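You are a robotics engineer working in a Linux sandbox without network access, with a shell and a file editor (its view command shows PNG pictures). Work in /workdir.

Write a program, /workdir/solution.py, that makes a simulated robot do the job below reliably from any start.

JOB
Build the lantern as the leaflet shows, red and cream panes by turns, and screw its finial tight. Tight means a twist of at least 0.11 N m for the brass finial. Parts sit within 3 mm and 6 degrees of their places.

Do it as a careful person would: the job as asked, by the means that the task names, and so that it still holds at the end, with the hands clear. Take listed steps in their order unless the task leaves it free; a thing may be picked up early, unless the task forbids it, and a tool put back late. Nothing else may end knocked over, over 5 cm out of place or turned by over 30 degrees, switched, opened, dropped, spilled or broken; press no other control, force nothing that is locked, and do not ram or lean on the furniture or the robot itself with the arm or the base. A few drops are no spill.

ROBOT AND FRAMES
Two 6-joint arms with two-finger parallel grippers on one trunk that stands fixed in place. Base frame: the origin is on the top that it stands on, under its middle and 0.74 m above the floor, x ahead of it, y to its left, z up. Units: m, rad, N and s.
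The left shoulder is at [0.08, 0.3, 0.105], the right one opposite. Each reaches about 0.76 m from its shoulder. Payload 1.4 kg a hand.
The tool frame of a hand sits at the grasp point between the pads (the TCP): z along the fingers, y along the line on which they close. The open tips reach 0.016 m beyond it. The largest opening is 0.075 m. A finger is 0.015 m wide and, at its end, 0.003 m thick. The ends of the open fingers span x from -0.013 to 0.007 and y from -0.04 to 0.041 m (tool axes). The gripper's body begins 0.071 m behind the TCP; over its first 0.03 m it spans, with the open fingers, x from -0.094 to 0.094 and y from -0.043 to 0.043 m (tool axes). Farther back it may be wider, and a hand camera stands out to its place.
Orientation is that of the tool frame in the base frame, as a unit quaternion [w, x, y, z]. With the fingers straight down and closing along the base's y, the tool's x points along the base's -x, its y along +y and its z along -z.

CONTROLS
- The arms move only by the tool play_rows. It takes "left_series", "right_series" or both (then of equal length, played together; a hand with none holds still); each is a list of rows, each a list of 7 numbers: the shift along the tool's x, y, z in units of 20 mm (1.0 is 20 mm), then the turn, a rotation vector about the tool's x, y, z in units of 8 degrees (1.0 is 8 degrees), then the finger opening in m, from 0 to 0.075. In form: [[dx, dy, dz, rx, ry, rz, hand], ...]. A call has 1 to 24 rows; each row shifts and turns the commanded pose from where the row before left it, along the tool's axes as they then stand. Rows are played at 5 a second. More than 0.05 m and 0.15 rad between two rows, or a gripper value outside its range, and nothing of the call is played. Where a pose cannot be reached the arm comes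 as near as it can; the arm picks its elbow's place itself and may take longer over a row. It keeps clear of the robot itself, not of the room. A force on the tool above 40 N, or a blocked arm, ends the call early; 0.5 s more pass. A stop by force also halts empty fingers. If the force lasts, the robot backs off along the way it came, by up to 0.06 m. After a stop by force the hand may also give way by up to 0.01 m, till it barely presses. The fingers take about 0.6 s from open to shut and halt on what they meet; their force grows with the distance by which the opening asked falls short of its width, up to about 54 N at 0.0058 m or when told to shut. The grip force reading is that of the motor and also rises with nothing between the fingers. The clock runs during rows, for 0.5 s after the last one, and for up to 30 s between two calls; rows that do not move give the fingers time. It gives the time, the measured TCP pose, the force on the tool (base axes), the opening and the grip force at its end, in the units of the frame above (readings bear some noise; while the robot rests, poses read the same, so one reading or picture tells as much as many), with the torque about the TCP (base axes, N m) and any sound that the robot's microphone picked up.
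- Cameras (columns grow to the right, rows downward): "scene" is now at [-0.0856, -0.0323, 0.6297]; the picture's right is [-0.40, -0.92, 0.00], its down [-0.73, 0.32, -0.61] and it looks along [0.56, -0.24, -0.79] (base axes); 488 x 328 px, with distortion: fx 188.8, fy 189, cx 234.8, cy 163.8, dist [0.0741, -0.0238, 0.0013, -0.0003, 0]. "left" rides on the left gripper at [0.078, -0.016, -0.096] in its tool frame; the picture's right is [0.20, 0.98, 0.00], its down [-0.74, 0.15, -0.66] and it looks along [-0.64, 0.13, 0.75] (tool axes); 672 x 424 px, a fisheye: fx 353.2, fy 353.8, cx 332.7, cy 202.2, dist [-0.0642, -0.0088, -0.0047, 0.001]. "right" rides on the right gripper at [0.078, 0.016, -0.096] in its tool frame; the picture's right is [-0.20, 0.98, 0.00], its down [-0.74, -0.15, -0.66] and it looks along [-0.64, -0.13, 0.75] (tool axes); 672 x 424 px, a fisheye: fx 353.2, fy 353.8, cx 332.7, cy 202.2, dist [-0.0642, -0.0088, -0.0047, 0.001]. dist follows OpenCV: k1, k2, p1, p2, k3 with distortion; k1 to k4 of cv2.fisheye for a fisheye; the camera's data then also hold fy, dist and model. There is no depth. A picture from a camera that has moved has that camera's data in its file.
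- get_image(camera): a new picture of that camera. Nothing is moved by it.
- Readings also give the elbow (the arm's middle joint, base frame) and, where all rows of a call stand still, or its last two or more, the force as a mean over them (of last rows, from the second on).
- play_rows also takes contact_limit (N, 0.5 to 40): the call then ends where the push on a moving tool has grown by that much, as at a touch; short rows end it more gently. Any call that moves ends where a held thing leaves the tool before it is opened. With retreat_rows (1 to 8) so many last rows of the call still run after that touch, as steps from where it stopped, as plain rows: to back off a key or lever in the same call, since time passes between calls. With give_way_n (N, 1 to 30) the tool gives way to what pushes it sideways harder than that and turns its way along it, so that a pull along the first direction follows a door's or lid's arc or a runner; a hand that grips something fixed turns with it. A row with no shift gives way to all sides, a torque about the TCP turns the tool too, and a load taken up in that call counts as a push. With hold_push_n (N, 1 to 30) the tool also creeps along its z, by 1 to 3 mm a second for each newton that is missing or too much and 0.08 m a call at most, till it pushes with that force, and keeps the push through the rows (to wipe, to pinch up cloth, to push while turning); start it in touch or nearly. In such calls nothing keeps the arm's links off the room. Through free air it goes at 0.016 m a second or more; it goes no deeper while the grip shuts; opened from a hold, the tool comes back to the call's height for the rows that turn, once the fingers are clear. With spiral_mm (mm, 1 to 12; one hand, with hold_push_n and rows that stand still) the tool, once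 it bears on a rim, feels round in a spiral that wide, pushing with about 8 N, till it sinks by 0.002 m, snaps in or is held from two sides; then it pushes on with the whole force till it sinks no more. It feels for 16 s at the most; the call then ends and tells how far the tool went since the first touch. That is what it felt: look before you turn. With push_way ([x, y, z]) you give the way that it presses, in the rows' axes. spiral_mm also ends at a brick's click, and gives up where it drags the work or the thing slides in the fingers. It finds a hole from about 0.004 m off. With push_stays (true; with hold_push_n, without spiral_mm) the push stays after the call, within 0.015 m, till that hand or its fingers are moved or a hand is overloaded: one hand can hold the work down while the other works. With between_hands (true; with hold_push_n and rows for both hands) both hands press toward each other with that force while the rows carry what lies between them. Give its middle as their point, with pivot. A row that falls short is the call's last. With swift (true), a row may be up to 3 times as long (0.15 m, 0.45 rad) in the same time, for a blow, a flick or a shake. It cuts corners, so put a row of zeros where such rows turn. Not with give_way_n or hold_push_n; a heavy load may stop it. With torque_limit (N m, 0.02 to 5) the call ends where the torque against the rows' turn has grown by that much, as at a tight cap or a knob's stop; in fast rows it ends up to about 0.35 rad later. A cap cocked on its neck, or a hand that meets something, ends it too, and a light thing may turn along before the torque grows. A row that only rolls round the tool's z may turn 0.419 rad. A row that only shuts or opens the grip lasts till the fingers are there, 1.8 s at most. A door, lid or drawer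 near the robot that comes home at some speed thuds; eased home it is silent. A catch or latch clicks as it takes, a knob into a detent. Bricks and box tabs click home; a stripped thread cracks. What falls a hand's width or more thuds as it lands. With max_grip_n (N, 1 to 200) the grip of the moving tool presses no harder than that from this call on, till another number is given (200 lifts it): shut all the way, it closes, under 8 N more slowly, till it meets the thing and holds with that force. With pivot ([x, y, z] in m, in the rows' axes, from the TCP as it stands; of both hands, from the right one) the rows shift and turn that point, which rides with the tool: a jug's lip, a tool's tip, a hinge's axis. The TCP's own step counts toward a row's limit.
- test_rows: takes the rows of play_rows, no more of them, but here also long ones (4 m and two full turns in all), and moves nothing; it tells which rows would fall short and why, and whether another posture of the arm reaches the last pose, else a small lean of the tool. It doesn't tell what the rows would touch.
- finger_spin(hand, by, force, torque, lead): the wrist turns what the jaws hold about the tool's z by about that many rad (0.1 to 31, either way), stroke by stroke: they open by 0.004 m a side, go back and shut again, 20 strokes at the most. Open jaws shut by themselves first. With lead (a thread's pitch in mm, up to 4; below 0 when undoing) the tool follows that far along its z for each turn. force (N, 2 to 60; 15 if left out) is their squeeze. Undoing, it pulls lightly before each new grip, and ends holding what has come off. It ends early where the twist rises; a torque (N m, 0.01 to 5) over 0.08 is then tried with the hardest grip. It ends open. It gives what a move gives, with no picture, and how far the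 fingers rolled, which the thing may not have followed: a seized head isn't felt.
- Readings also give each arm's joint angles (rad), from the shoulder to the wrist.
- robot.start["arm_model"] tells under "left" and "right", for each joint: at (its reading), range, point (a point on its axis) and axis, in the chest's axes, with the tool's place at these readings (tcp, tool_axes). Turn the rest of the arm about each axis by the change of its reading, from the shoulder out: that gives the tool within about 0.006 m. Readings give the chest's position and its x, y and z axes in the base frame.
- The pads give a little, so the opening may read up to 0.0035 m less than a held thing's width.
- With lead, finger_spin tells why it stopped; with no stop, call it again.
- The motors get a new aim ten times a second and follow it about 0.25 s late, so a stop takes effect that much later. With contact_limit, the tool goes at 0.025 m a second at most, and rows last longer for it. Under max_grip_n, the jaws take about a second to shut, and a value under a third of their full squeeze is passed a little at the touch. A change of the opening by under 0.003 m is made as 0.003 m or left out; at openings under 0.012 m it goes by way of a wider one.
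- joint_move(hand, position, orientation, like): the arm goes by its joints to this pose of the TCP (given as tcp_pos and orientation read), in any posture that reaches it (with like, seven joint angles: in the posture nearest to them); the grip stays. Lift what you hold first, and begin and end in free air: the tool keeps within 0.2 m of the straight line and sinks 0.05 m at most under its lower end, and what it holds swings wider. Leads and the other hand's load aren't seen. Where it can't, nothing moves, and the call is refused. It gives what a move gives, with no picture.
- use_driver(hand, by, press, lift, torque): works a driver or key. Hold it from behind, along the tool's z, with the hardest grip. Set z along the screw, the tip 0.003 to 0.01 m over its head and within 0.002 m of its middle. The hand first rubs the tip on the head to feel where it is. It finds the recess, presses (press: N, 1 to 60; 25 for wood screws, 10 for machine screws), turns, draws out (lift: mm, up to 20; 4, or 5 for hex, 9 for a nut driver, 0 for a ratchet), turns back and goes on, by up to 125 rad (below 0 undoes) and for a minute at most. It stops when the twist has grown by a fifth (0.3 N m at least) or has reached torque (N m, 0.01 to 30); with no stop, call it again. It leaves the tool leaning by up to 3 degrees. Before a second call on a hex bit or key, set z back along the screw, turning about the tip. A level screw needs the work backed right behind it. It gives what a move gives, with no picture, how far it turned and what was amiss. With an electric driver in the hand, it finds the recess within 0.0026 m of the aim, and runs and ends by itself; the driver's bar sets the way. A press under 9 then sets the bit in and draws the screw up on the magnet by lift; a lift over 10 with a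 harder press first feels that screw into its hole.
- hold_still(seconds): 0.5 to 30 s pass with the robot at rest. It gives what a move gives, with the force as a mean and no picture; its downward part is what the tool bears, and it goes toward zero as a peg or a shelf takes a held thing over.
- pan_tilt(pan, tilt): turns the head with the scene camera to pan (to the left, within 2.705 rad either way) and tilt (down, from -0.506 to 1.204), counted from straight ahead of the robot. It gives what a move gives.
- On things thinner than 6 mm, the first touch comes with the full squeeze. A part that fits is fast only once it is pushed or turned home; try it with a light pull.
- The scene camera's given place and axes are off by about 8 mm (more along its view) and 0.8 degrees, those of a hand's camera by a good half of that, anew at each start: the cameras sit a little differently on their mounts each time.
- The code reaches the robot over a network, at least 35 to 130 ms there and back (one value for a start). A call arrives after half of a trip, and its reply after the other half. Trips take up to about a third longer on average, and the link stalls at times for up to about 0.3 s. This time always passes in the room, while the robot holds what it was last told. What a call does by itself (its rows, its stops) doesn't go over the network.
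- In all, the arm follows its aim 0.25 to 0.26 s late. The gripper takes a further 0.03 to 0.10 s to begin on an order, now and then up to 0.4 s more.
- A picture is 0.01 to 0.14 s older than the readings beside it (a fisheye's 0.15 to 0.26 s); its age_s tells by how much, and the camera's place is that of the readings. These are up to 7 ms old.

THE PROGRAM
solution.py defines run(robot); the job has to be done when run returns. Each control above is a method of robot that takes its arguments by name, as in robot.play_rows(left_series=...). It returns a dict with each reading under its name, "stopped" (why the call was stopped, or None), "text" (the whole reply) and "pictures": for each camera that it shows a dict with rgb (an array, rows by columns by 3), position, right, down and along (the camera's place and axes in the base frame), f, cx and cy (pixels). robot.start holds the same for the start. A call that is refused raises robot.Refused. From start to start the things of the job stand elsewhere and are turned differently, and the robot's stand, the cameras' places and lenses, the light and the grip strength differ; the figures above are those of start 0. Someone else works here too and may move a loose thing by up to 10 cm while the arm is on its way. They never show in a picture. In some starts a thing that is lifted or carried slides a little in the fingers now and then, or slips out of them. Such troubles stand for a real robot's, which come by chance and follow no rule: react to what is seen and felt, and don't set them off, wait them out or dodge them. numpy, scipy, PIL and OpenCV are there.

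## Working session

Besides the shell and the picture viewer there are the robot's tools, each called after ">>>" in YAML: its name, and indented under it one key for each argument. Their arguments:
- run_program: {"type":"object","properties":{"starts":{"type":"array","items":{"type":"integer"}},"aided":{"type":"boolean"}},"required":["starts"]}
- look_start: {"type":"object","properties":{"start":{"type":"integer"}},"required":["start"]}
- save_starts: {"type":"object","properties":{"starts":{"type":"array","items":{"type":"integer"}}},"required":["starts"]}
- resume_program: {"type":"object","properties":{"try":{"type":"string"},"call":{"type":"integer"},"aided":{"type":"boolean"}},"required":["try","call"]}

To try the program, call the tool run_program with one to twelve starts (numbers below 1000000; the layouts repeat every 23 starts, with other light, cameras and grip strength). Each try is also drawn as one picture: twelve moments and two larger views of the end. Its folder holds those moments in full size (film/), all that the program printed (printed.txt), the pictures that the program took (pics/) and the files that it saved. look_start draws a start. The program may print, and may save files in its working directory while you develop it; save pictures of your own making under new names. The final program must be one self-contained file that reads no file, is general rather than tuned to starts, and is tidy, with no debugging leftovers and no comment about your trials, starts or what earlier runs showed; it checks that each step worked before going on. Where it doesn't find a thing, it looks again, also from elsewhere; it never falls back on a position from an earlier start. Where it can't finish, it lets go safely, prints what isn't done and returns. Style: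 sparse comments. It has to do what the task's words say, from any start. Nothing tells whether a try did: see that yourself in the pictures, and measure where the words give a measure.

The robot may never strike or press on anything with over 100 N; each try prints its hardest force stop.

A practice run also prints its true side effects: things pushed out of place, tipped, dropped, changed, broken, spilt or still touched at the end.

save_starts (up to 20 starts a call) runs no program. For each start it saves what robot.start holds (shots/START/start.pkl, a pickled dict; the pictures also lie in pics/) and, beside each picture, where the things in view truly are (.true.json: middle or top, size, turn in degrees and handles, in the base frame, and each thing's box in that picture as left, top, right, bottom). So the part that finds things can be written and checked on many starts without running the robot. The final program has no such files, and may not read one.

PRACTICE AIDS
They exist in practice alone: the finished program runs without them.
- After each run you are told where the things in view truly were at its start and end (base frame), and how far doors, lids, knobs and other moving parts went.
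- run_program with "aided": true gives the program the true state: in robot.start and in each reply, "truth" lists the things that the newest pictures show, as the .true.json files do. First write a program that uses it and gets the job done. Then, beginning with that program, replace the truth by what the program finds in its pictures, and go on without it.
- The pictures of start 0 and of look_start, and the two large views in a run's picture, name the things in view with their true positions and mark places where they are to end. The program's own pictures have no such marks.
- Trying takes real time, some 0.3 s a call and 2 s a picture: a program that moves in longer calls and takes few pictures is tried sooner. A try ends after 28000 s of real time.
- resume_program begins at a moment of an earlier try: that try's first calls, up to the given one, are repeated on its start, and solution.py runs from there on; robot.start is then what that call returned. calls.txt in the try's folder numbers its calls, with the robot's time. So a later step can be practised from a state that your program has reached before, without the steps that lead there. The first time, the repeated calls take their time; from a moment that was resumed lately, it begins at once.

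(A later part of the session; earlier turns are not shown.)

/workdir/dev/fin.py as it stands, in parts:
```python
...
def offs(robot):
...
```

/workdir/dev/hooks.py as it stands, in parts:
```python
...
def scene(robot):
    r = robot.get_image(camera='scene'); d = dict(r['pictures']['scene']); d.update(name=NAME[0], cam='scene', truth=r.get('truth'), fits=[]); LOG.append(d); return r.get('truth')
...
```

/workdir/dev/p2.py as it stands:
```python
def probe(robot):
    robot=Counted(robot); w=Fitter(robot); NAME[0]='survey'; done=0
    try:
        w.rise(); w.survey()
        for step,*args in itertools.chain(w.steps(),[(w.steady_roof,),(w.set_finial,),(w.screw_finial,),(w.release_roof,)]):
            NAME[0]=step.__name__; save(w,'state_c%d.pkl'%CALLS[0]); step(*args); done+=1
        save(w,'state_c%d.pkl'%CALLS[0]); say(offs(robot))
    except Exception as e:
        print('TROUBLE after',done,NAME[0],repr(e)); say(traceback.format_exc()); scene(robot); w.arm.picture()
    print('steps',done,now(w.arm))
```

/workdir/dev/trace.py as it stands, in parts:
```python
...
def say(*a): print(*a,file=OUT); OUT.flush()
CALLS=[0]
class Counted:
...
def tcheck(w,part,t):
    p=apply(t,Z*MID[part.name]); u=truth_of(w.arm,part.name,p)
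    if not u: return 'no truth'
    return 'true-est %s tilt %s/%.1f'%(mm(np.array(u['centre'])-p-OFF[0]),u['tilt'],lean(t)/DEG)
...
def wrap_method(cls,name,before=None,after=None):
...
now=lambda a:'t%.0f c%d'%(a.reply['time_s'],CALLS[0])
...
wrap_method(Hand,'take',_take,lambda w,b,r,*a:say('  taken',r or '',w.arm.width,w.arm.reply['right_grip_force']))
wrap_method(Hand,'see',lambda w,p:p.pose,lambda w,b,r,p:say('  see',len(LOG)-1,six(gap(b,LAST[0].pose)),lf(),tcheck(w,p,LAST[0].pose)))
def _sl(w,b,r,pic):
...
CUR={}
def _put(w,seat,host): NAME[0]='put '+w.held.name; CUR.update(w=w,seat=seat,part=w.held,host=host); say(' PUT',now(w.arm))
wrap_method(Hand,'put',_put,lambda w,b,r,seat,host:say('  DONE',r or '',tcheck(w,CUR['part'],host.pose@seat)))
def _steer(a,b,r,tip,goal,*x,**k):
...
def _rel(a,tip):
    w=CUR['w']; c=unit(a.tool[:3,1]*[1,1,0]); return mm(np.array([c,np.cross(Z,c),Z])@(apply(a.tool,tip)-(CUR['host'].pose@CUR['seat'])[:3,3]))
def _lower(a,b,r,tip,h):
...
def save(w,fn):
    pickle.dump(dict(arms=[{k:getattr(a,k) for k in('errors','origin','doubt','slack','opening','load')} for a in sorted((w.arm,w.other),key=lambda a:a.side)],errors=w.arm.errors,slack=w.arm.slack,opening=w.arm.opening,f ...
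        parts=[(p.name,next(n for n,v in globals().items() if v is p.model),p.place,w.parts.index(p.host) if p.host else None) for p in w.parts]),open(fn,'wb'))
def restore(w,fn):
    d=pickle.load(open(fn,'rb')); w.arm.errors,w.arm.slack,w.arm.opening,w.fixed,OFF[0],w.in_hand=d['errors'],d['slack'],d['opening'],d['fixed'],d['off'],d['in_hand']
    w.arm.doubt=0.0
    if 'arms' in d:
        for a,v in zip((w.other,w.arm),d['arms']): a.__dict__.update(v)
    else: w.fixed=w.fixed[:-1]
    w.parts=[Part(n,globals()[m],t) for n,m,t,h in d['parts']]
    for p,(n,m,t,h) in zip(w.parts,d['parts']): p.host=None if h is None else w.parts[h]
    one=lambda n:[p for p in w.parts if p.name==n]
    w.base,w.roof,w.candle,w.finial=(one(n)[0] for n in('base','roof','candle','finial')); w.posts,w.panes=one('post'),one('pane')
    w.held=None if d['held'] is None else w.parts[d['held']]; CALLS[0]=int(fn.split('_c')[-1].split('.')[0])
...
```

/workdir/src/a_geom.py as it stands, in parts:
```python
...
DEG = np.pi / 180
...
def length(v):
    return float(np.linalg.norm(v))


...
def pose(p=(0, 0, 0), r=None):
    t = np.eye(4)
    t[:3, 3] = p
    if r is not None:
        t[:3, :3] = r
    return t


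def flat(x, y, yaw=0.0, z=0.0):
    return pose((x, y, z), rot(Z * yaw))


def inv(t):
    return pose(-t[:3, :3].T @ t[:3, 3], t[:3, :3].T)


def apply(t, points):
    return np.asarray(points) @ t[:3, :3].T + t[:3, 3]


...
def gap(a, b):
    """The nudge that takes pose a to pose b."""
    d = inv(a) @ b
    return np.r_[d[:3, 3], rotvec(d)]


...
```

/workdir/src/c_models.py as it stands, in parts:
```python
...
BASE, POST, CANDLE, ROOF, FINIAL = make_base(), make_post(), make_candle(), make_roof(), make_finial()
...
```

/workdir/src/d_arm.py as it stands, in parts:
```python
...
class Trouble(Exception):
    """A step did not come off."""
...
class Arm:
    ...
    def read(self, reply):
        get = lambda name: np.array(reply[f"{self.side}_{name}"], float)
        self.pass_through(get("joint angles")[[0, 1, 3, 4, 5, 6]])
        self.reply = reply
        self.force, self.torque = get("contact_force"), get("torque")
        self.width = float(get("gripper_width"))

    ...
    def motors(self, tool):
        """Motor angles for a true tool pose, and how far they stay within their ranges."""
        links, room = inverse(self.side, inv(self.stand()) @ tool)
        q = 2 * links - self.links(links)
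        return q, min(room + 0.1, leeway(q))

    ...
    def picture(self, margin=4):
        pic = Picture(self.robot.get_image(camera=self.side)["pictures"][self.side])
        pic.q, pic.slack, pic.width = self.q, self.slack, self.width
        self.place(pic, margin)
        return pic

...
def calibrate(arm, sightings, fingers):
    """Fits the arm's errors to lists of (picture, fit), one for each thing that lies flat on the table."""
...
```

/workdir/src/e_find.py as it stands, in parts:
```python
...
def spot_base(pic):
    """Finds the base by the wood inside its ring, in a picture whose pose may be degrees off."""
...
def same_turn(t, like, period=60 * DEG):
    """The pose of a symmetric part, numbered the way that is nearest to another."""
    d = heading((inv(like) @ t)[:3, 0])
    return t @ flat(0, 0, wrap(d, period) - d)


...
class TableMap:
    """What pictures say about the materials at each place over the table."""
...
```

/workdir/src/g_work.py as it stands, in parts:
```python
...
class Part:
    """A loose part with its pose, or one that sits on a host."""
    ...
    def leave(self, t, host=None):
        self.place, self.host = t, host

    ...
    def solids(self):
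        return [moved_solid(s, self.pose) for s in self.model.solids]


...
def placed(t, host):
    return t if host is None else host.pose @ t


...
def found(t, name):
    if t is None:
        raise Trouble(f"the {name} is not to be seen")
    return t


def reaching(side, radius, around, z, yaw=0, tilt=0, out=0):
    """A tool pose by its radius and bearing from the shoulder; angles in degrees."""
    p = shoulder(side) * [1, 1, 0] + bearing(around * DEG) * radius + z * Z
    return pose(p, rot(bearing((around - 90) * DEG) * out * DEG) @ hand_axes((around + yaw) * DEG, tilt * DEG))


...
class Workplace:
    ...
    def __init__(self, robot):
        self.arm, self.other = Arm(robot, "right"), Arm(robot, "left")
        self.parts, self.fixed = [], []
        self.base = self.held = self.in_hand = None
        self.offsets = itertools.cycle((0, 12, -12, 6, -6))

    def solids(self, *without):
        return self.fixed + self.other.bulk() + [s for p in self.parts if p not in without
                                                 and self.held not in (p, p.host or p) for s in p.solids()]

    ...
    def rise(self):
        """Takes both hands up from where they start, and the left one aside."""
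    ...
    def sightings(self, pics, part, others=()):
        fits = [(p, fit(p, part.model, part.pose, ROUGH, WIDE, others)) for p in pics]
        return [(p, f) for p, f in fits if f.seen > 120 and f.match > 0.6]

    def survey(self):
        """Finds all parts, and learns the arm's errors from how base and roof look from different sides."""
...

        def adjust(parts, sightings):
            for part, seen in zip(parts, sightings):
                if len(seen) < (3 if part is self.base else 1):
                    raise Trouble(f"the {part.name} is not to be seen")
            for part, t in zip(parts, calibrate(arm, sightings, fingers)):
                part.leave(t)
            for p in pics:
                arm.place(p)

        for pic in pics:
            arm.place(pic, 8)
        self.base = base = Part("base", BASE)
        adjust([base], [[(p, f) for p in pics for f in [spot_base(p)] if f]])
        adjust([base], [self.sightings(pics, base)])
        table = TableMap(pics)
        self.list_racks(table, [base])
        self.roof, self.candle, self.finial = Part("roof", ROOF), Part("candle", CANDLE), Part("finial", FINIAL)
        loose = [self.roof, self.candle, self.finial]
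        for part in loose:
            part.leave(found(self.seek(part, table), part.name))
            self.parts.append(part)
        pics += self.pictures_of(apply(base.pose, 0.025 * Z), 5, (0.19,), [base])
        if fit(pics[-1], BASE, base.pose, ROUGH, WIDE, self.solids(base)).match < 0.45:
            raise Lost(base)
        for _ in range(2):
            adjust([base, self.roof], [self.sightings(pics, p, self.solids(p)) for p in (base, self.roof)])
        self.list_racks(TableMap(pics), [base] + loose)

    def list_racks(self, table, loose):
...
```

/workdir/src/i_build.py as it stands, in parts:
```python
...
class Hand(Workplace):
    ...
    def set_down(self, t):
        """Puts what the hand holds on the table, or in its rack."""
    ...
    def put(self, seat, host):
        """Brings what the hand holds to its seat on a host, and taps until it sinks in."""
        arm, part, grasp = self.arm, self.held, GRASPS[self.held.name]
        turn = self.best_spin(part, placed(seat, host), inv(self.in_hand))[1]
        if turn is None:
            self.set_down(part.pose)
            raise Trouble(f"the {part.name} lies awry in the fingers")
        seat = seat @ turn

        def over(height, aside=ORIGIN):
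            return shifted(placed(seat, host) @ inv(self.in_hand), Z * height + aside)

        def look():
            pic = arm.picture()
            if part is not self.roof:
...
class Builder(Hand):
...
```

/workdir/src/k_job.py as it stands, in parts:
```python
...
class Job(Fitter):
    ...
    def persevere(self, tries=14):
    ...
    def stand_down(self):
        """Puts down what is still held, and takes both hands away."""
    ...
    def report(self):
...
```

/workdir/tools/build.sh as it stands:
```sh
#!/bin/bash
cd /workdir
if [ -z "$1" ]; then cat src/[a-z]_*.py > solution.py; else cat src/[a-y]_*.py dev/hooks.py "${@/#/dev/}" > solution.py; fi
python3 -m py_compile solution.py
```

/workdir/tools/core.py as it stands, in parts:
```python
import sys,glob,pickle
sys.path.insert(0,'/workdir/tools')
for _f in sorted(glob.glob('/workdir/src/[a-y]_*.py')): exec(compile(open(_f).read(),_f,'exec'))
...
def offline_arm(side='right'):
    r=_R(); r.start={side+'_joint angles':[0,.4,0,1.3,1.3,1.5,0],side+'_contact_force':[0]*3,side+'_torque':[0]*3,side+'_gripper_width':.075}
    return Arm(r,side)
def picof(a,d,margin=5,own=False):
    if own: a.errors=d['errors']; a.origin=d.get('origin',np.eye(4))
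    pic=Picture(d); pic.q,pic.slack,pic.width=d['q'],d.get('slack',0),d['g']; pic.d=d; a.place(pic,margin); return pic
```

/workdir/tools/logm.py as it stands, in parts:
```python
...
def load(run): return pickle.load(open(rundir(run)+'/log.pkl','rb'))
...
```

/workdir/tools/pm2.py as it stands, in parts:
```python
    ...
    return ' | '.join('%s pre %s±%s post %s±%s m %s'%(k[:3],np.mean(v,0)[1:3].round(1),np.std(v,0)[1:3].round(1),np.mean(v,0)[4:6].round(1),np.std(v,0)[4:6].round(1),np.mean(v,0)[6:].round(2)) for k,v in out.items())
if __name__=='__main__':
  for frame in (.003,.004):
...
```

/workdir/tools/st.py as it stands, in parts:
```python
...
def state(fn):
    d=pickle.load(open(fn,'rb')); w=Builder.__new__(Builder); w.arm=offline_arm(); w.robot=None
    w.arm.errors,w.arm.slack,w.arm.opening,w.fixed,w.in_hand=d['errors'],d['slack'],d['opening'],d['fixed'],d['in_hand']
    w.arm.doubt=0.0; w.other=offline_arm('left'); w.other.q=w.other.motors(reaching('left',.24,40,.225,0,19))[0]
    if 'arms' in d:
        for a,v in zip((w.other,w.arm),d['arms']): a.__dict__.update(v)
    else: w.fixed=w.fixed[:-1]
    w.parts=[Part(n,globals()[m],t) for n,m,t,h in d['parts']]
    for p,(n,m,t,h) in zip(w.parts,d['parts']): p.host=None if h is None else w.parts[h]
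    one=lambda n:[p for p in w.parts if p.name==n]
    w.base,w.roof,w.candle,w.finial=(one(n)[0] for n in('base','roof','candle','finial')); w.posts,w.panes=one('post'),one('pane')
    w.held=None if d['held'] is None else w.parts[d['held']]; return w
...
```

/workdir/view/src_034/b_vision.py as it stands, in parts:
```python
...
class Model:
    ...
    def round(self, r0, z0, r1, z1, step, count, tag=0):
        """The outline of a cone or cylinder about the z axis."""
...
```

```bash
cd /workdir && python3 - <<'E'
def sub(fn,a,b,count=1):
    s=open(fn).read(); assert a in s,(fn,a); open(fn,'w').write(s.replace(a,b,count))
sub('src/i_build.py','''            self.set_down(part.pose)
            raise Trouble(f"the {part.name} lies awry''','''            if host is not None:
                self.set_down(part.pose)
            raise Trouble(f"the {part.name} lies awry''')
f='dev/trace.py'
sub(f,"errors=w.arm.errors,slack=w.arm.slack,","extra={k:getattr(w,k) for k in('berths','steadied','tight','surveyed')},errors=w.arm.errors,slack=w.arm.slack,")
sub(f,"    w.arm.doubt=0.0\n","    w.arm.doubt=0.0; w.surveyed=True; w.__dict__.update(d.get('extra',{}))\n")
sub(f,"CUR['host'].pose@CUR['seat']","placed(CUR['seat'],CUR['host'])")
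sub(f,"tcheck(w,CUR['part'],host.pose@seat)","tcheck(w,CUR['part'],placed(seat,host))")
sub(f,"lambda w,b,r,p:say('  see',","lambda w,b,r,p:p.host is None and say('  see',")
open(f,'a').write('''
def _mark(name):
    def before(w,*a,**k):
        NAME[0]=name
        if w.surveyed and w.arm.side=='right': save(w,'state_c%d.pkl'%CALLS[0])
        if name!='install': say('*',name,now(w.arm))
    return before
for _n in('survey','install','draw_base_near','straighten_panes','steady_roof','fetch','screw_finial','regain','stand_down'): wrap_method(Job,_n,_mark(_n) if _n!='fetch' else (lambda w,p,t:p.name=='finial' and _mark('fetch')(w)))
def _why(w,b,r,*a):
    if isinstance(r,Exception): say('!',repr(r),now(w.arm),'<',' '.join('%s:%d'%(f.name,f.lineno) for f in traceback.extract_tb(r.__traceback__)[1:] if f.name!='g'))
wrap_method(Job,'work',None,_why); wrap_method(Job,'regain',None,_why)
wrap_method(Job,'locate',lambda w,p,*a:p.pose,lambda w,b,r,p,*a:say('  locate',p.name,r or '',six(gap(b,p.pose)),p.host and p.host.name,tcheck(w,p,p.pose)))
def _slants(w,b,r):
    out=[]; T=[t for d in LOG[-5:] for t in d['truth'] or []]; bs=[t for t in T if t['name']=='lantern base']
    if bs:
        B=same_turn(flat(*bs[0]['centre'][:2],bs[0]['yaw']*DEG),w.base.pose)
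        for pane in w.panes:
            u=[x for t in T if t['name'].endswith('silk pane') for x in [apply(inv(B@pane.place),t['centre'])] if length(x-Z*.065)<.009]
            out.append(round(u[-1][0]/.065/DEG) if u else None)
    say('! slants',len(LOG)-5,r if isinstance(r,Exception) else r/DEG,'true',out)
wrap_method(Job,'slants',None,_slants)
''')
open('dev/p2.py','w').write('''def probe(robot):
    robot=Counted(robot); w=Job(robot); NAME[0]='survey'
    try:
        w.rise(); w.persevere(4); w.stand_down(); w.report(); say(offs(robot))
    except Exception as e:
        print('ERROR',NAME[0],repr(e)); say(traceback.format_exc()); scene(robot); w.arm.picture()
    print(now(w.arm))
''')
sub('tools/st.py',"w=Builder.__new__(Builder);","w=Job.__new__(Job); w.berths={'post':[],'pane':[]}; w.__dict__.update(d.get('extra',{}));")
E
cat > tools/surv.py <<'E'
import sys; sys.path.insert(0,'/workdir/tools')
from core import *
import time
class Fake:
    Refused=KeyError
def replay(run):
    L=[d for d in load(run) if d['name']=='survey']; r=_R=type('R',(),{})(); r.Refused=KeyError
    r.start={s+k:v for s in('left','right') for k,v in {'_joint angles':[0,.4,0,1.3,1.3,1.5,0],'_contact_force':[0]*3,'_torque':[0]*3,'_gripper_width':.075}.items()}
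    w=Job(r); w.other.q=w.other.motors(reaching('left',.24,40,.225,0,19))[0]
    w.look_round=lambda:[picof(w.arm,d,18) for d in L[:13]]
    w.pictures_of=lambda *a:[picof(w.arm,d,4) for d in L[13:18]]
    return w,L
if __name__=='__main__':
  _red=redness; R=[]
  def redness(*a): R.append(_red(*a)); return R[-1]
  for run in sys.argv[1:]:
    w,L=replay(run); t=time.time(); R.clear()
    try: w.survey()
    except Trouble as e: print('trouble',e)
    print(run,'%.0fs'%(time.time()-t),np.round(R,2),[(p.name,(p.pose[:2,3]*1000).round()) for p in w.parts[:4]])
E
python3 tools/surv.py 034.2 034.3 034.5 034.7 034.8 034.11
```

```text
034.2 20s [] [('base', array([ 422., -193.])), ('roof', array([409.,  36.])), ('candle', array([ 275., -195.])), ('finial', array([ 412., -484.]))]
034.3 16s [] [('base', array([ 340., -187.])), ('roof', array([372.,  24.])), ('candle', array([ 199., -153.])), ('finial', array([ 386., -492.]))]
trouble the base is not to be seen
034.5 1s [] []
034.7 19s [] [('base', array([ 359., -203.])), ('roof', array([363.,  34.])), ('candle', array([ 147., -433.])), ('finial', array([ 281., -509.]))]
trouble the base is not where it was
034.8 12s [] [('base', array([ 378., -186.])), ('post', array([198., -17.])), ('post', array([244., -17.])), ('post', array([198.,  29.]))]
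034.11 20s [] [('base', array([ 231., -320.])), ('roof', array([402., -96.])), ('candle', array([ 434., -595.])), ('finial', array([ 226., -597.]))]
```

```bash
cd /workdir && python3 - <<'E'
def sub(fn,a,b,count=1):
    s=open(fn).read(); assert a in s,(fn,a); open(fn,'w').write(s.replace(a,b,count))
sub('src/g_work.py','''                if len(seen) < (3 if part is self.base else 1):
                    raise Trouble(f"the {part.name} is not to be seen")
''','''                found(seen or None, part.name)
''')
sub('tools/surv.py',"  for run in sys.argv[1:]:","  import core; core.redness=redness\n  _cal=calibrate\n  def cal(a,s,f): print([len(x) for x in s],len(f),end=' '); return _cal(a,s,f)\n  core.calibrate=cal\n  for run in sys.argv[1:]:")
E
python3 tools/surv.py 034.2 034.3 034.5 034.7 034.8 034.11
```

```text
[5] 1 [9] 1 [16, 3] 1 [15, 3] 1 034.2 19s [0.72 0.69 0.72 0.   0.   0.   0.73 0.69 0.74 0.   0.   0.  ] [('base', array([ 422., -193.])), ('roof', array([409.,  36.])), ('candle', array([ 275., -195.])), ('finial', array([ 412., -484.]))]
[6] 1 [11] 1 [16, 5] 1 [16, 5] 1 034.3 18s [0.71 0.67 0.73 0.   0.   0.   0.71 0.68 0.73 0.   0.   0.  ] [('base', array([ 340., -187.])), ('roof', array([372.,  24.])), ('candle', array([ 199., -153.])), ('finial', array([ 386., -492.]))]
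[2] 1 [10] 1 [15, 1] 1 [15, 1] 1 034.5 19s [0.68 0.72 0.68 0.   0.   0.   0.68 0.73 0.69 0.   0.   0.  ] [('base', array([ 268., -203.])), ('roof', array([407.,  37.])), ('candle', array([ 419., -275.])), ('finial', array([ 411., -460.]))]
[6] 1 [9] 1 [15, 3] 1 [16, 2] 1 034.7 21s [0.69 0.74 0.74 0.   0.   0.   0.69 0.72 0.69 0.   0.   0.  ] [('base', array([ 359., -203.])), ('roof', array([363.,  34.])), ('candle', array([ 147., -433.])), ('finial', array([ 281., -509.]))]
[5] 1 [11] 1 trouble the base is not where it was
034.8 13s [0.71 0.62 0.74 0.   0.   0.  ] [('base', array([ 378., -186.])), ('post', array([198., -17.])), ('post', array([244., -17.])), ('post', array([198.,  29.]))]
[8] 1 [12] 1 [17, 5] 1 [17, 4] 1 034.11 19s [0.71 0.75 0.79 0.   0.   0.   0.7  0.74 0.8  0.   0.   0.  ] [('base', array([ 231., -320.])), ('roof', array([402., -96.])), ('candle', array([ 434., -595.])), ('finial', array([ 226., -597.]))]
```

```bash
cd /workdir && python3 - <<'E'
def sub(fn,a,b,count=1):
    s=open(fn).read(); assert a in s,(fn,a); open(fn,'w').write(s.replace(a,b,count))
sub('src/g_work.py','''        def adjust(parts, sightings):
            for part, seen in zip(parts, sightings):
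                found(seen or None, part.name)
            for part, t in zip(parts, calibrate(arm, sightings, fingers)):
                part.leave(t)
''','''        def adjust(*sightings):
            found(sightings[0] or None, "base")
            places = calibrate(arm, [seen for seen in sightings if seen], fingers)
            for part, t in zip((self.base, self.roof), places):
                part.leave(t)
''')
sub('src/g_work.py','''        self.base = base = Part("base", BASE)
        adjust([base], [[(p, f) for p in pics for f in [spot_base(p)] if f]])
        adjust([base], [self.sightings(pics, base)])
        table = TableMap(pics)
        self.list_racks(table, [base])
        self.roof, self.candle, self.finial = Part("roof", ROOF), Part("candle", CANDLE), Part("finial", FINIAL)
        loose = [self.roof, self.candle, self.finial]
''','''        base, loose = self.base, [self.roof, self.candle, self.finial]
        adjust([(p, f) for p in pics for f in [spot_base(p)] if f])
        adjust(self.sightings(pics, base))
        table = TableMap(pics)
        self.list_racks(table, [base])
''')
sub('src/g_work.py','''adjust([base, self.roof], [self.sightings(pics, p, self.solids(p)) for p in (base, self.roof)])''','''adjust(*(self.sightings(pics, p, self.solids(p)) for p in (base, self.roof)))''')
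sub('src/g_work.py','''        self.parts, self.fixed = [], []
        self.base = self.held = self.in_hand = None
''','''        self.base, self.roof = Part("base", BASE), Part("roof", ROOF)
        self.candle, self.finial = Part("candle", CANDLE), Part("finial", FINIAL)
        self.parts, self.posts, self.panes, self.fixed = [], [], [], []
        self.held = self.in_hand = None
''')
E
python3 tools/surv.py 034.5 && tools/build.sh trace.py fin.py p2.py
```

```text
[2] 1 [10] 1 [15, 1] 1 [15, 1] 1 034.5 20s [0.68 0.72 0.68 0.   0.   0.   0.68 0.73 0.69 0.   0.   0.  ] [('base', array([ 268., -203.])), ('roof', array([407.,  37.])), ('candle', array([ 419., -275.])), ('finial', array([ 411., -460.]))]
```

>>> run_program:
  starts: [8]
  aided: true

```text
start 8: the program ran to its end; ended at 1965 s after 1263 calls; force stops 0; side effects: none; picture: runs/036_start8/film.png
truly, at the start (base frame, m): lantern base middle [0.386, -0.192, 0.016], turned 71.0 degrees; electric candle middle [0.177, -0.303, 0.033], turned 80.0 degrees; lantern post middle [0.207, 0.069, 0.075], turned -90.0 degrees; red silk pane middle [0.227, -0.382, 0.069], turned -90.0 degrees; lantern post middle [0.207, 0.023, 0.075], turned -90.0 degrees; cream silk pane middle [0.362, -0.382, 0.069], turned -90.0 degrees; lantern post middle [0.207, -0.023, 0.075], turned -90.0 degrees; red silk pane middle [0.272, -0.382, 0.069], turned -90.0 degrees; lantern post middle [0.253, 0.069, 0.075], turned -90.0 degrees; cream silk pane middle [0.407, -0.382, 0.069], turned -90.0 degrees; lantern post middle [0.253, 0.023, 0.075], turned -90.0 degrees; red silk pane middle [0.317, -0.382, 0.069], turned -90.0 degrees; lantern post middle [0.253, -0.023, 0.075], turned -90.0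 degrees; cream silk pane middle [0.452, -0.382, 0.069], turned -90.0 degrees; lantern roof middle [0.414, 0.037, 0.034], turned 11.0 degrees; brass finial middle [0.237, -0.494, 0.012], turned -103.0 degrees
truly, at the end (base frame, m): lantern base middle [0.324, -0.215, 0.016], turned 79.0 degrees; electric candle middle [0.324, -0.215, 0.051], turned 85.0 degrees; lantern post middle [0.269, -0.168, 0.092], turned -130.0 degrees; lantern post middle [0.337, -0.144, 0.092], turned -131.0 degrees; cream silk pane middle [0.385, -0.226, 0.084], turned 79.0 degrees; red silk pane middle [0.342, -0.27, 0.084], turned 19.0 degrees; lantern post middle [0.255, -0.238, 0.092], turned -130.0 degrees; cream silk pane middle [0.302, -0.156, 0.084], turned 19.0 degrees; lantern post middle [0.31, -0.286, 0.092], turned -161.0 degrees; red silk pane middle [0.266, -0.203, 0.084], turned 79.0 degrees; lantern post middle [0.378, -0.262, 0.092], turned -160.0 degrees; cream silk pane middle [0.282, -0.261, 0.084], turned -41.0 degrees; lantern roof middle [0.323, -0.215, 0.187], turned -41.0 degrees; brass finial middle [0.323, -0.215, 0.232], turned -140.0 degrees; model leg middle [0.319, 0.348, 0.033], turned -90.0 degrees; model leg middle [0.367, 0.348, 0.033], turned -90.0 degrees
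The lantern is built and its finial is tight.
t1965 c1263
```

```bash
cd /workdir && wc -l src/* dev/*.py && cat tools/build.sh && cat dev/trace.py dev/hooks.py dev/fin.py dev/p2.py
```

```text
   173 src/a_geom.py
   372 src/b_vision.py
   186 src/c_models.py
   261 src/d_arm.py
   195 src/e_find.py
   120 src/f_plan.py
   235 src/g_work.py
   120 src/h_hand.py
   307 src/i_build.py
   138 src/j_finial.py
    72 src/k_job.py
     8 src/z_run.py
    35 dev/e1.py
    24 dev/e10.py
    36 dev/e2.py
    31 dev/e3.py
    23 dev/e4.py
    26 dev/e5.py
    10 dev/e6.py
    67 dev/e7.py
    28 dev/e8.py
    12 dev/e9.py
    19 dev/fin.py
    43 dev/hooks.py
    89 dev/lib0.py
    32 dev/lib1.py
    99 dev/p1.py
    34 dev/p10.py
    22 dev/p11.py
    23 dev/p12.py
    10 dev/p13.py
    19 dev/p14.py
     7 dev/p2.py
    12 dev/p3.py
    22 dev/p4.py
    28 dev/p5.py
    25 dev/p6.py
    11 dev/p7.py
    15 dev/p8.py
    19 dev/p9.py
    99 dev/trace.py
  3107 total
#!/bin/bash
cd /workdir
if [ -z "$1" ]; then cat src/[a-z]_*.py > solution.py; else cat src/[a-y]_*.py dev/hooks.py "${@/#/dev/}" > solution.py; fi
python3 -m py_compile solution.py
import traceback
OUT=open('trace.txt','w')
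def say(*a): print(*a,file=OUT); OUT.flush()
CALLS=[0]
class Counted:
    def __init__(s,r): s.r=r; s.start=r.start; s.Refused=r.Refused
    def __getattr__(s,n):
        f=getattr(s.r,n)
        def g(**k):
            o=f(**k); CALLS[0]+=1; return o
        return g
MID={'base':.016,'candle':.032,'post':.073,'pane':.065,'roof':.034,'finial':.0205}
def truth_of(a,name,near,within=.06):
    c=[t for t in (getattr(a,'truth',None) or []) if t['name'].endswith(name) and length(np.array(t['centre'])-near)<within]
    return min(c,key=lambda t:length(np.array(t['centre'])-near)) if c else None
def tcheck(w,part,t):
    p=apply(t,Z*MID[part.name]); u=truth_of(w.arm,part.name,p)
    if not u: return 'no truth'
    return 'true-est %s tilt %s/%.1f'%(mm(np.array(u['centre'])-p-OFF[0]),u['tilt'],lean(t)/DEG)
OFF=[np.zeros(3)]
LAST=[None]
_fit2=fit
def fit(*a,**k):
    LAST[0]=_fit2(*a,**k); return LAST[0]
def wrap_method(cls,name,before=None,after=None):
    f=getattr(cls,name)
    def g(self,*a,**k):
        b=before(self,*a,**k) if before else None
        try: r=f(self,*a,**k)
        except Trouble as e:
            if after:
                try: after(self,b,e,*a,**k)
                except Exception: pass
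            raise
        if after: after(self,b,r,*a,**k)
        return r
    setattr(cls,name,g)
lf=lambda:'%.2f/%d'%(LAST[0].match,LAST[0].seen)
now=lambda a:'t%.0f c%d'%(a.reply['time_s'],CALLS[0])
def _take(w,part,g):
    NAME[0]='take '+part.name; say('TAKE',part.name,mm(part.pose[:2,3]),'tilt %d h %.3f'%(round(np.arccos(-g[2,2])/DEG),g[2,3]),now(w.arm))
wrap_method(Hand,'take',_take,lambda w,b,r,*a:say('  taken',r or '',w.arm.width,w.arm.reply['right_grip_force']))
wrap_method(Hand,'see',lambda w,p:p.pose,lambda w,b,r,p:p.host is None and say('  see',len(LOG)-1,six(gap(b,LAST[0].pose)),lf(),tcheck(w,p,LAST[0].pose)))
def _sl(w,b,r,pic):
    u=truth_of(w.arm,'lantern base',w.base.pose[:3,3],.2)
    d=np.array(u['centre'])-apply(w.base.pose,Z*.016) if u else None
    if u and length(d)<.008: OFF[0]=d
    say('  lantern',pic.index,six(gap(b,LAST[0].pose)),lf(),'true-est',mm(d) if u else None)
wrap_method(Hand,'see_lantern',lambda w,p:w.base.pose,_sl)
wrap_method(Hand,'see_held',lambda w,p,*a:w.in_hand,lambda w,b,r,pic,*a:say('  held',pic.index,six(gap(pic.tool@b,LAST[0].pose)),lf(),'used' if b is not w.in_hand else 'kept',tcheck(w,w.held,pic.tool@w.in_hand)))
CUR={}
def _put(w,seat,host): NAME[0]='put '+w.held.name; CUR.update(w=w,seat=seat,part=w.held,host=host); say(' PUT',now(w.arm))
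wrap_method(Hand,'put',_put,lambda w,b,r,seat,host:say('  DONE',r or '',tcheck(w,CUR['part'],placed(seat,host))))
def _steer(a,b,r,tip,goal,*x,**k):
    if not r: say('  steer failed',mm(goal-apply(a.tool,tip)),(a.q/DEG).round(),now(a))
wrap_method(Arm,'steer',None,_steer)
def _rel(a,tip):
    w=CUR['w']; c=unit(a.tool[:3,1]*[1,1,0]); return mm(np.array([c,np.cross(Z,c),Z])@(apply(a.tool,tip)-(placed(CUR['seat'],CUR['host']))[:3,3]))
def _lower(a,b,r,tip,h):
    if b is not None: say('  lower',b,'->',_rel(a,tip),r,'F',a.force[2],now(a))
wrap_method(Arm,'lower',lambda a,tip,h:_rel(a,tip) if NAME[0].startswith('put') else None,_lower)
def save(w,fn):
    pickle.dump(dict(arms=[{k:getattr(a,k) for k in('errors','origin','doubt','slack','opening','load')} for a in sorted((w.arm,w.other),key=lambda a:a.side)],extra={k:getattr(w,k) for k in('berths','steadied','tight','surveyed')},errors=w.arm.errors,slack=w.arm.slack,opening=w.arm.opening,fixed=w.fixed,off=OFF[0],held=w.parts.index(w.held) if w.held else None,in_hand=w.in_hand,
        parts=[(p.name,next(n for n,v in globals().items() if v is p.model),p.place,w.parts.index(p.host) if p.host else None) for p in w.parts]),open(fn,'wb'))
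def restore(w,fn):
    d=pickle.load(open(fn,'rb')); w.arm.errors,w.arm.slack,w.arm.opening,w.fixed,OFF[0],w.in_hand=d['errors'],d['slack'],d['opening'],d['fixed'],d['off'],d['in_hand']
    w.arm.doubt=0.0; w.surveyed=True; w.__dict__.update(d.get('extra',{}))
    if 'arms' in d:
        for a,v in zip((w.other,w.arm),d['arms']): a.__dict__.update(v)
    else: w.fixed=w.fixed[:-1]
    w.parts=[Part(n,globals()[m],t) for n,m,t,h in d['parts']]
    for p,(n,m,t,h) in zip(w.parts,d['parts']): p.host=None if h is None else w.parts[h]
    one=lambda n:[p for p in w.parts if p.name==n]
    w.base,w.roof,w.candle,w.finial=(one(n)[0] for n in('base','roof','candle','finial')); w.posts,w.panes=one('post'),one('pane')
    w.held=None if d['held'] is None else w.parts[d['held']]; CALLS[0]=int(fn.split('_c')[-1].split('.')[0])
wrap_method(Hand,'see_roof',None,lambda w,b,r,pic:say('  roof',pic.index,six(gap(pose(Z*ROOF_Z),same_turn(w.roof.place,np.eye(4)))),lf()))
wrap_method(Fitter,'see_finial',None,lambda w,b,r:say('  gap',r if isinstance(r,Exception) else mm(r),lf(),ftruth(w),now(w.arm)))
wrap_method(Fitter,'stroke',None,lambda w,b,r,*a:r and say('  stroke',a,r,now(w.arm)))

def _mark(name):
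    def before(w,*a,**k):
        NAME[0]=name
        if w.surveyed and w.arm.side=='right': save(w,'state_c%d.pkl'%CALLS[0])
        if name!='install': say('*',name,now(w.arm))
    return before
for _n in('survey','install','draw_base_near','straighten_panes','steady_roof','fetch','screw_finial','regain','stand_down'): wrap_method(Job,_n,_mark(_n) if _n!='fetch' else (lambda w,p,t:p.name=='finial' and _mark('fetch')(w)))
def _why(w,b,r,*a):
    if isinstance(r,Exception): say('!',repr(r),now(w.arm),'<',' '.join('%s:%d'%(f.name,f.lineno) for f in traceback.extract_tb(r.__traceback__)[1:] if f.name!='g'))
wrap_method(Job,'work',None,_why); wrap_method(Job,'regain',None,_why)
wrap_method(Job,'locate',lambda w,p,*a:p.pose,lambda w,b,r,p,*a:say('  locate',p.name,r or '',six(gap(b,p.pose)),p.host and p.host.name,tcheck(w,p,p.pose)))
def _slants(w,b,r):
    out=[]; T=[t for d in LOG[-5:] for t in d['truth'] or []]; bs=[t for t in T if t['name']=='lantern base']
    if bs:
        B=same_turn(flat(*bs[0]['centre'][:2],bs[0]['yaw']*DEG),w.base.pose)
        for pane in w.panes:
            u=[x for t in T if t['name'].endswith('silk pane') for x in [apply(inv(B@pane.place),t['centre'])] if length(x-Z*.065)<.009]
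            out.append(round(u[-1][0]/.065/DEG) if u else None)
    say('! slants',len(LOG)-5,r if isinstance(r,Exception) else r/DEG,'true',out)
wrap_method(Job,'slants',None,_slants)


# ================================================================ development only
import pickle, time
np.set_printoptions(precision=4, suppress=True, linewidth=190)
LOG = []
REC = []
NAME = ['']
VERB = [True]
def tr(items, name): return [t for t in items if name in t['name']]
def dump():
    pickle.dump(LOG, open('log.pkl', 'wb')); pickle.dump(REC, open('rec.pkl', 'wb'))
def _picture(self, margin=4):
    r = self.robot.get_image(camera=self.side); d = dict(r['pictures'][self.side])
    d.update(name=NAME[0], cam=self.side, truth=r.get('truth'), q=self.q, slack=self.slack, g=self.width, errors=self.errors.copy(), origin=self.origin, time=self.reply['time_s'], rec=len(REC), fits=[])
    LOG.append(d); self.truth = r.get('truth')
    pic = Picture(d); pic.q, pic.slack, pic.width = self.q, self.slack, self.width; pic.index = len(LOG) - 1
    self.place(pic, margin); return pic
Arm.picture = _picture
def scene(robot):
    r = robot.get_image(camera='scene'); d = dict(r['pictures']['scene']); d.update(name=NAME[0], cam='scene', truth=r.get('truth'), fits=[]); LOG.append(d); return r.get('truth')
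_fit = fit
def fit(pics, model, guess, spread, *a, **k):
    f = _fit(pics, model, guess, spread, *a, **k)
    if NAME[0] != 'survey' and hasattr(pics, 'index') and not isinstance(pics, (list, tuple)):
        name = next((n for n, v in globals().items() if v is model), '?')
        LOG[pics.index]['fits'].append(dict(model=name, guess=guess, spread=spread, pose=f.pose, match=f.match, seen=f.seen, marks=f.marks[:, :3].astype(np.float32), hits=f.hits))
    return f
_read = Arm.read
def _logread(self, reply):
    _read(self, reply)
    extra = [l for l in reply['text'].split('\n') if l and not l.startswith(('time_s', 'left_', 'right_', 'chest', 'head pan', 'right joints allow', 'left joints allow'))]
    REC.append(dict(name=NAME[0], side=self.side, t=reply['time_s'], q=self.q, aim=getattr(self, 'aim', None), f=self.force, T=self.torque, g=self.width, gf=reply[self.side + '_grip_force'], tool=self.tool, extra=extra))
    if VERB[0] and len(REC) > 2 and (extra or reply.get('stopped')): say('   [%s %.1f]' % (NAME[0], reply['time_s']), *extra)
Arm.read = _logread
def mm(v): return np.round(np.asarray(v) / MM, 1)
def six(d): return np.round(np.asarray(d) / np.r_[[MM] * 3, [DEG] * 3], 1)
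def show(a, tag=''):
    t = a.tool
    print(tag, 't', a.reply['time_s'], 'p', mm(t[:3, 3]), 'aim-q', None if a.aim is None else np.round((a.aim - a.q) / DEG, 1), 'F', a.force, 'T', a.torque, 'g', a.width, a.reply[a.side + '_grip_force'])
def run(robot):
    try: probe(robot)
    finally: dump()
def ftruth(w):
    u=[t for t in w.arm.truth if t['name']=='brass finial']; r=[t for t in w.arm.truth if t['name']=='lantern roof']
    return [(t['centre'],t['yaw'],t['tilt']) for t in u+r]
def rd(w,tag,top):
    a=w.arm; t=a.tool@w.in_hand
    lag=(a.aim-a.q-a.friction(a.q)[0])/DEG if a.aim is not None else np.zeros(6)
    say(tag,mm(t[:3,3]-top),'lean %.1f yaw %.1f'%(lean(t)/DEG,wrap(heading(a.tool[:3,2])-bearing_from('right',top))/DEG),'lag',lag.round(1),'F',a.force,'T',a.torque,a.width,now(a),a.reply['stopped'] or '')
def offs(robot):
    T=scene(robot); b=[t for t in T if t['name']=='lantern base']
    if not b: return 'no base'
    b=b[0]; B=flat(*b['centre'][:2],b['yaw']*DEG); out=['base %s %s'%(b['centre'][:2],b['yaw'])]
    for t in T:
        for n,pl,h in(('post',socket_place,.073),('pane',slot_place,.065)):
            if t['name'].endswith(n) and 'model' not in t['name']:
                d=[apply(inv(B@pl(k)),t['centre'])-Z*h for k in range(6)]; k=np.argmin([length(x) for x in d]); out.append('%s%d %s %s'%(n[:2],k,(d[k]/MM).round().astype(int),t['tilt']))
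        if t['name']=='lantern roof': out.append('roof %s yaw %.0f tilt %s'%((apply(inv(B),t['centre'])/MM).round(),wrap((t['yaw']-b['yaw'])*DEG,60*DEG)/DEG,t['tilt']))
    return ' | '.join(out)
def pinch(w,k,roll,back=0,depth=.010):
    return w.roof.pose@spin(30+60*k)@pose((BASE_R*np.cos(30*DEG)+.016-depth+back,0,.016),hand_axes(np.pi,90*DEG))@spin(roll)
def probe(robot):
    robot=Counted(robot); w=Job(robot); NAME[0]='survey'
    try:
        w.rise(); w.persevere(4); w.stand_down(); w.report(); say(offs(robot))
    except Exception as e:
        print('ERROR',NAME[0],repr(e)); say(traceback.format_exc()); scene(robot); w.arm.picture()
    print(now(w.arm))
```

```bash
cd /workdir && grep -nE '^\s*[0-9.]*\s*[*!]|\* |! ' runs/036_start8/trace.txt | head -100; wc runs/036_start8/trace.txt; tail -20 runs/036_start8/trace.txt
```

```text
1:* survey t11 c6
16:* draw_base_near t121 c76
196:* straighten_panes t912 c712
197:! slants 90 [-4.5 -4.5 -4.5 -4.5 -4.5 -4.5] true [0, -2, 0, -2, 2, 0]
204:! slants 96 [-4.5 -4.5 -4.5 -4.5 -4.5 -4.5] true [-2, 0, -2, 0, 3, 0]
211:! slants 102 [-4.5 -4.5 -4.5 -4.5 -4.5 -4.5] true [0, 0, 0, -1, 1, 0]
231:* steady_roof t1390 c982
232:* fetch t1395 c1003
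246:* screw_finial t1461 c1035
267:* stand_down t1949 c1256
  268  3545 18426 runs/036_start8/trace.txt
  roof 133 [-2.1 -1.2  1.3  0.5 -0.5 -0. ] 0.74/183
  gap 5.2 0.69/62 [([0.322, -0.217, 0.238], -140.0, 1), ([0.322, -0.217, 0.188], -41.0, 1)] t1535 c1068
  roof 134 [-0.6 -1.5  1.3  0.3 -0.4 -0.1] 0.71/178
  gap 4.3 0.68/62 [([0.324, -0.216, 0.236], -135.0, 1), ([0.324, -0.216, 0.188], -41.0, 1)] t1608 c1101
  roof 135 [-0.8 -2.1  1.3  0.2 -0.4 -0.2] 0.76/178
  gap 3.3 0.64/61 [([0.324, -0.217, 0.235], -137.0, 1), ([0.324, -0.216, 0.188], -41.0, 1)] t1680 c1132
  roof 136 [-1.6 -1.4  0.8  0.3 -0.2 -0.6] 0.78/177
  gap 2.1 0.60/60 [([0.323, -0.217, 0.234], -140.0, 1), ([0.323, -0.217, 0.188], -42.0, 1)] t1759 c1168
  roof 137 [-1.7 -2.1  0.9  0.2 -0.1 -0.7] 0.78/176
  gap 1.1 0.61/62 [([0.323, -0.217, 0.233], -139.0, 0), ([0.323, -0.217, 0.188], -42.0, 0)] t1827 c1198
  roof 138 [-1.5 -1.7  1.2  0.  -0.3 -0.9] 0.71/177
  gap 0.2 0.56/62 [([0.323, -0.217, 0.232], -137.0, 0), ([0.323, -0.217, 0.188], -42.0, 0)] t1920 c1237
   [screw_finial 1931.2] stopped in row 7 (right hand): the torque grew by the amount asked; the commanded pose is now the measured one
  stroke (54, -42, 0.5) True t1934 c1244
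  roof 139 [-3.3 -1.7  1.2  0.2 -0.3 -1.6] 0.75/182
  gap 0.7 0.57/63 [([0.321, -0.217, 0.233], -142.0, 0), ([0.321, -0.217, 0.188], -42.0, 0)] t1935 c1246
   [screw_finial 1943.4] stopped in row 7 (right hand): the torque grew by the amount asked; the commanded pose is now the measured one
  stroke (54, -42, 0.5) True t1946 c1255
* stand_down t1949 c1256
base [0.324, -0.215] 79.0 | po1 [0 1 0] 0 | po0 [0 1 0] 0 | pa4 [0 1 0] 0 | pa3 [-4 -1  0] 4 | po2 [ 1 -1  0] 0 | pa0 [1 2 0] 0 | po3 [0 0 0] 0 | pa1 [-3 -1  0] 4 | po4 [0 0 0] 0 | pa2 [ 0 -2  0] 0 | roof [ -0.   1. 187.] yaw -0 tilt 0
```

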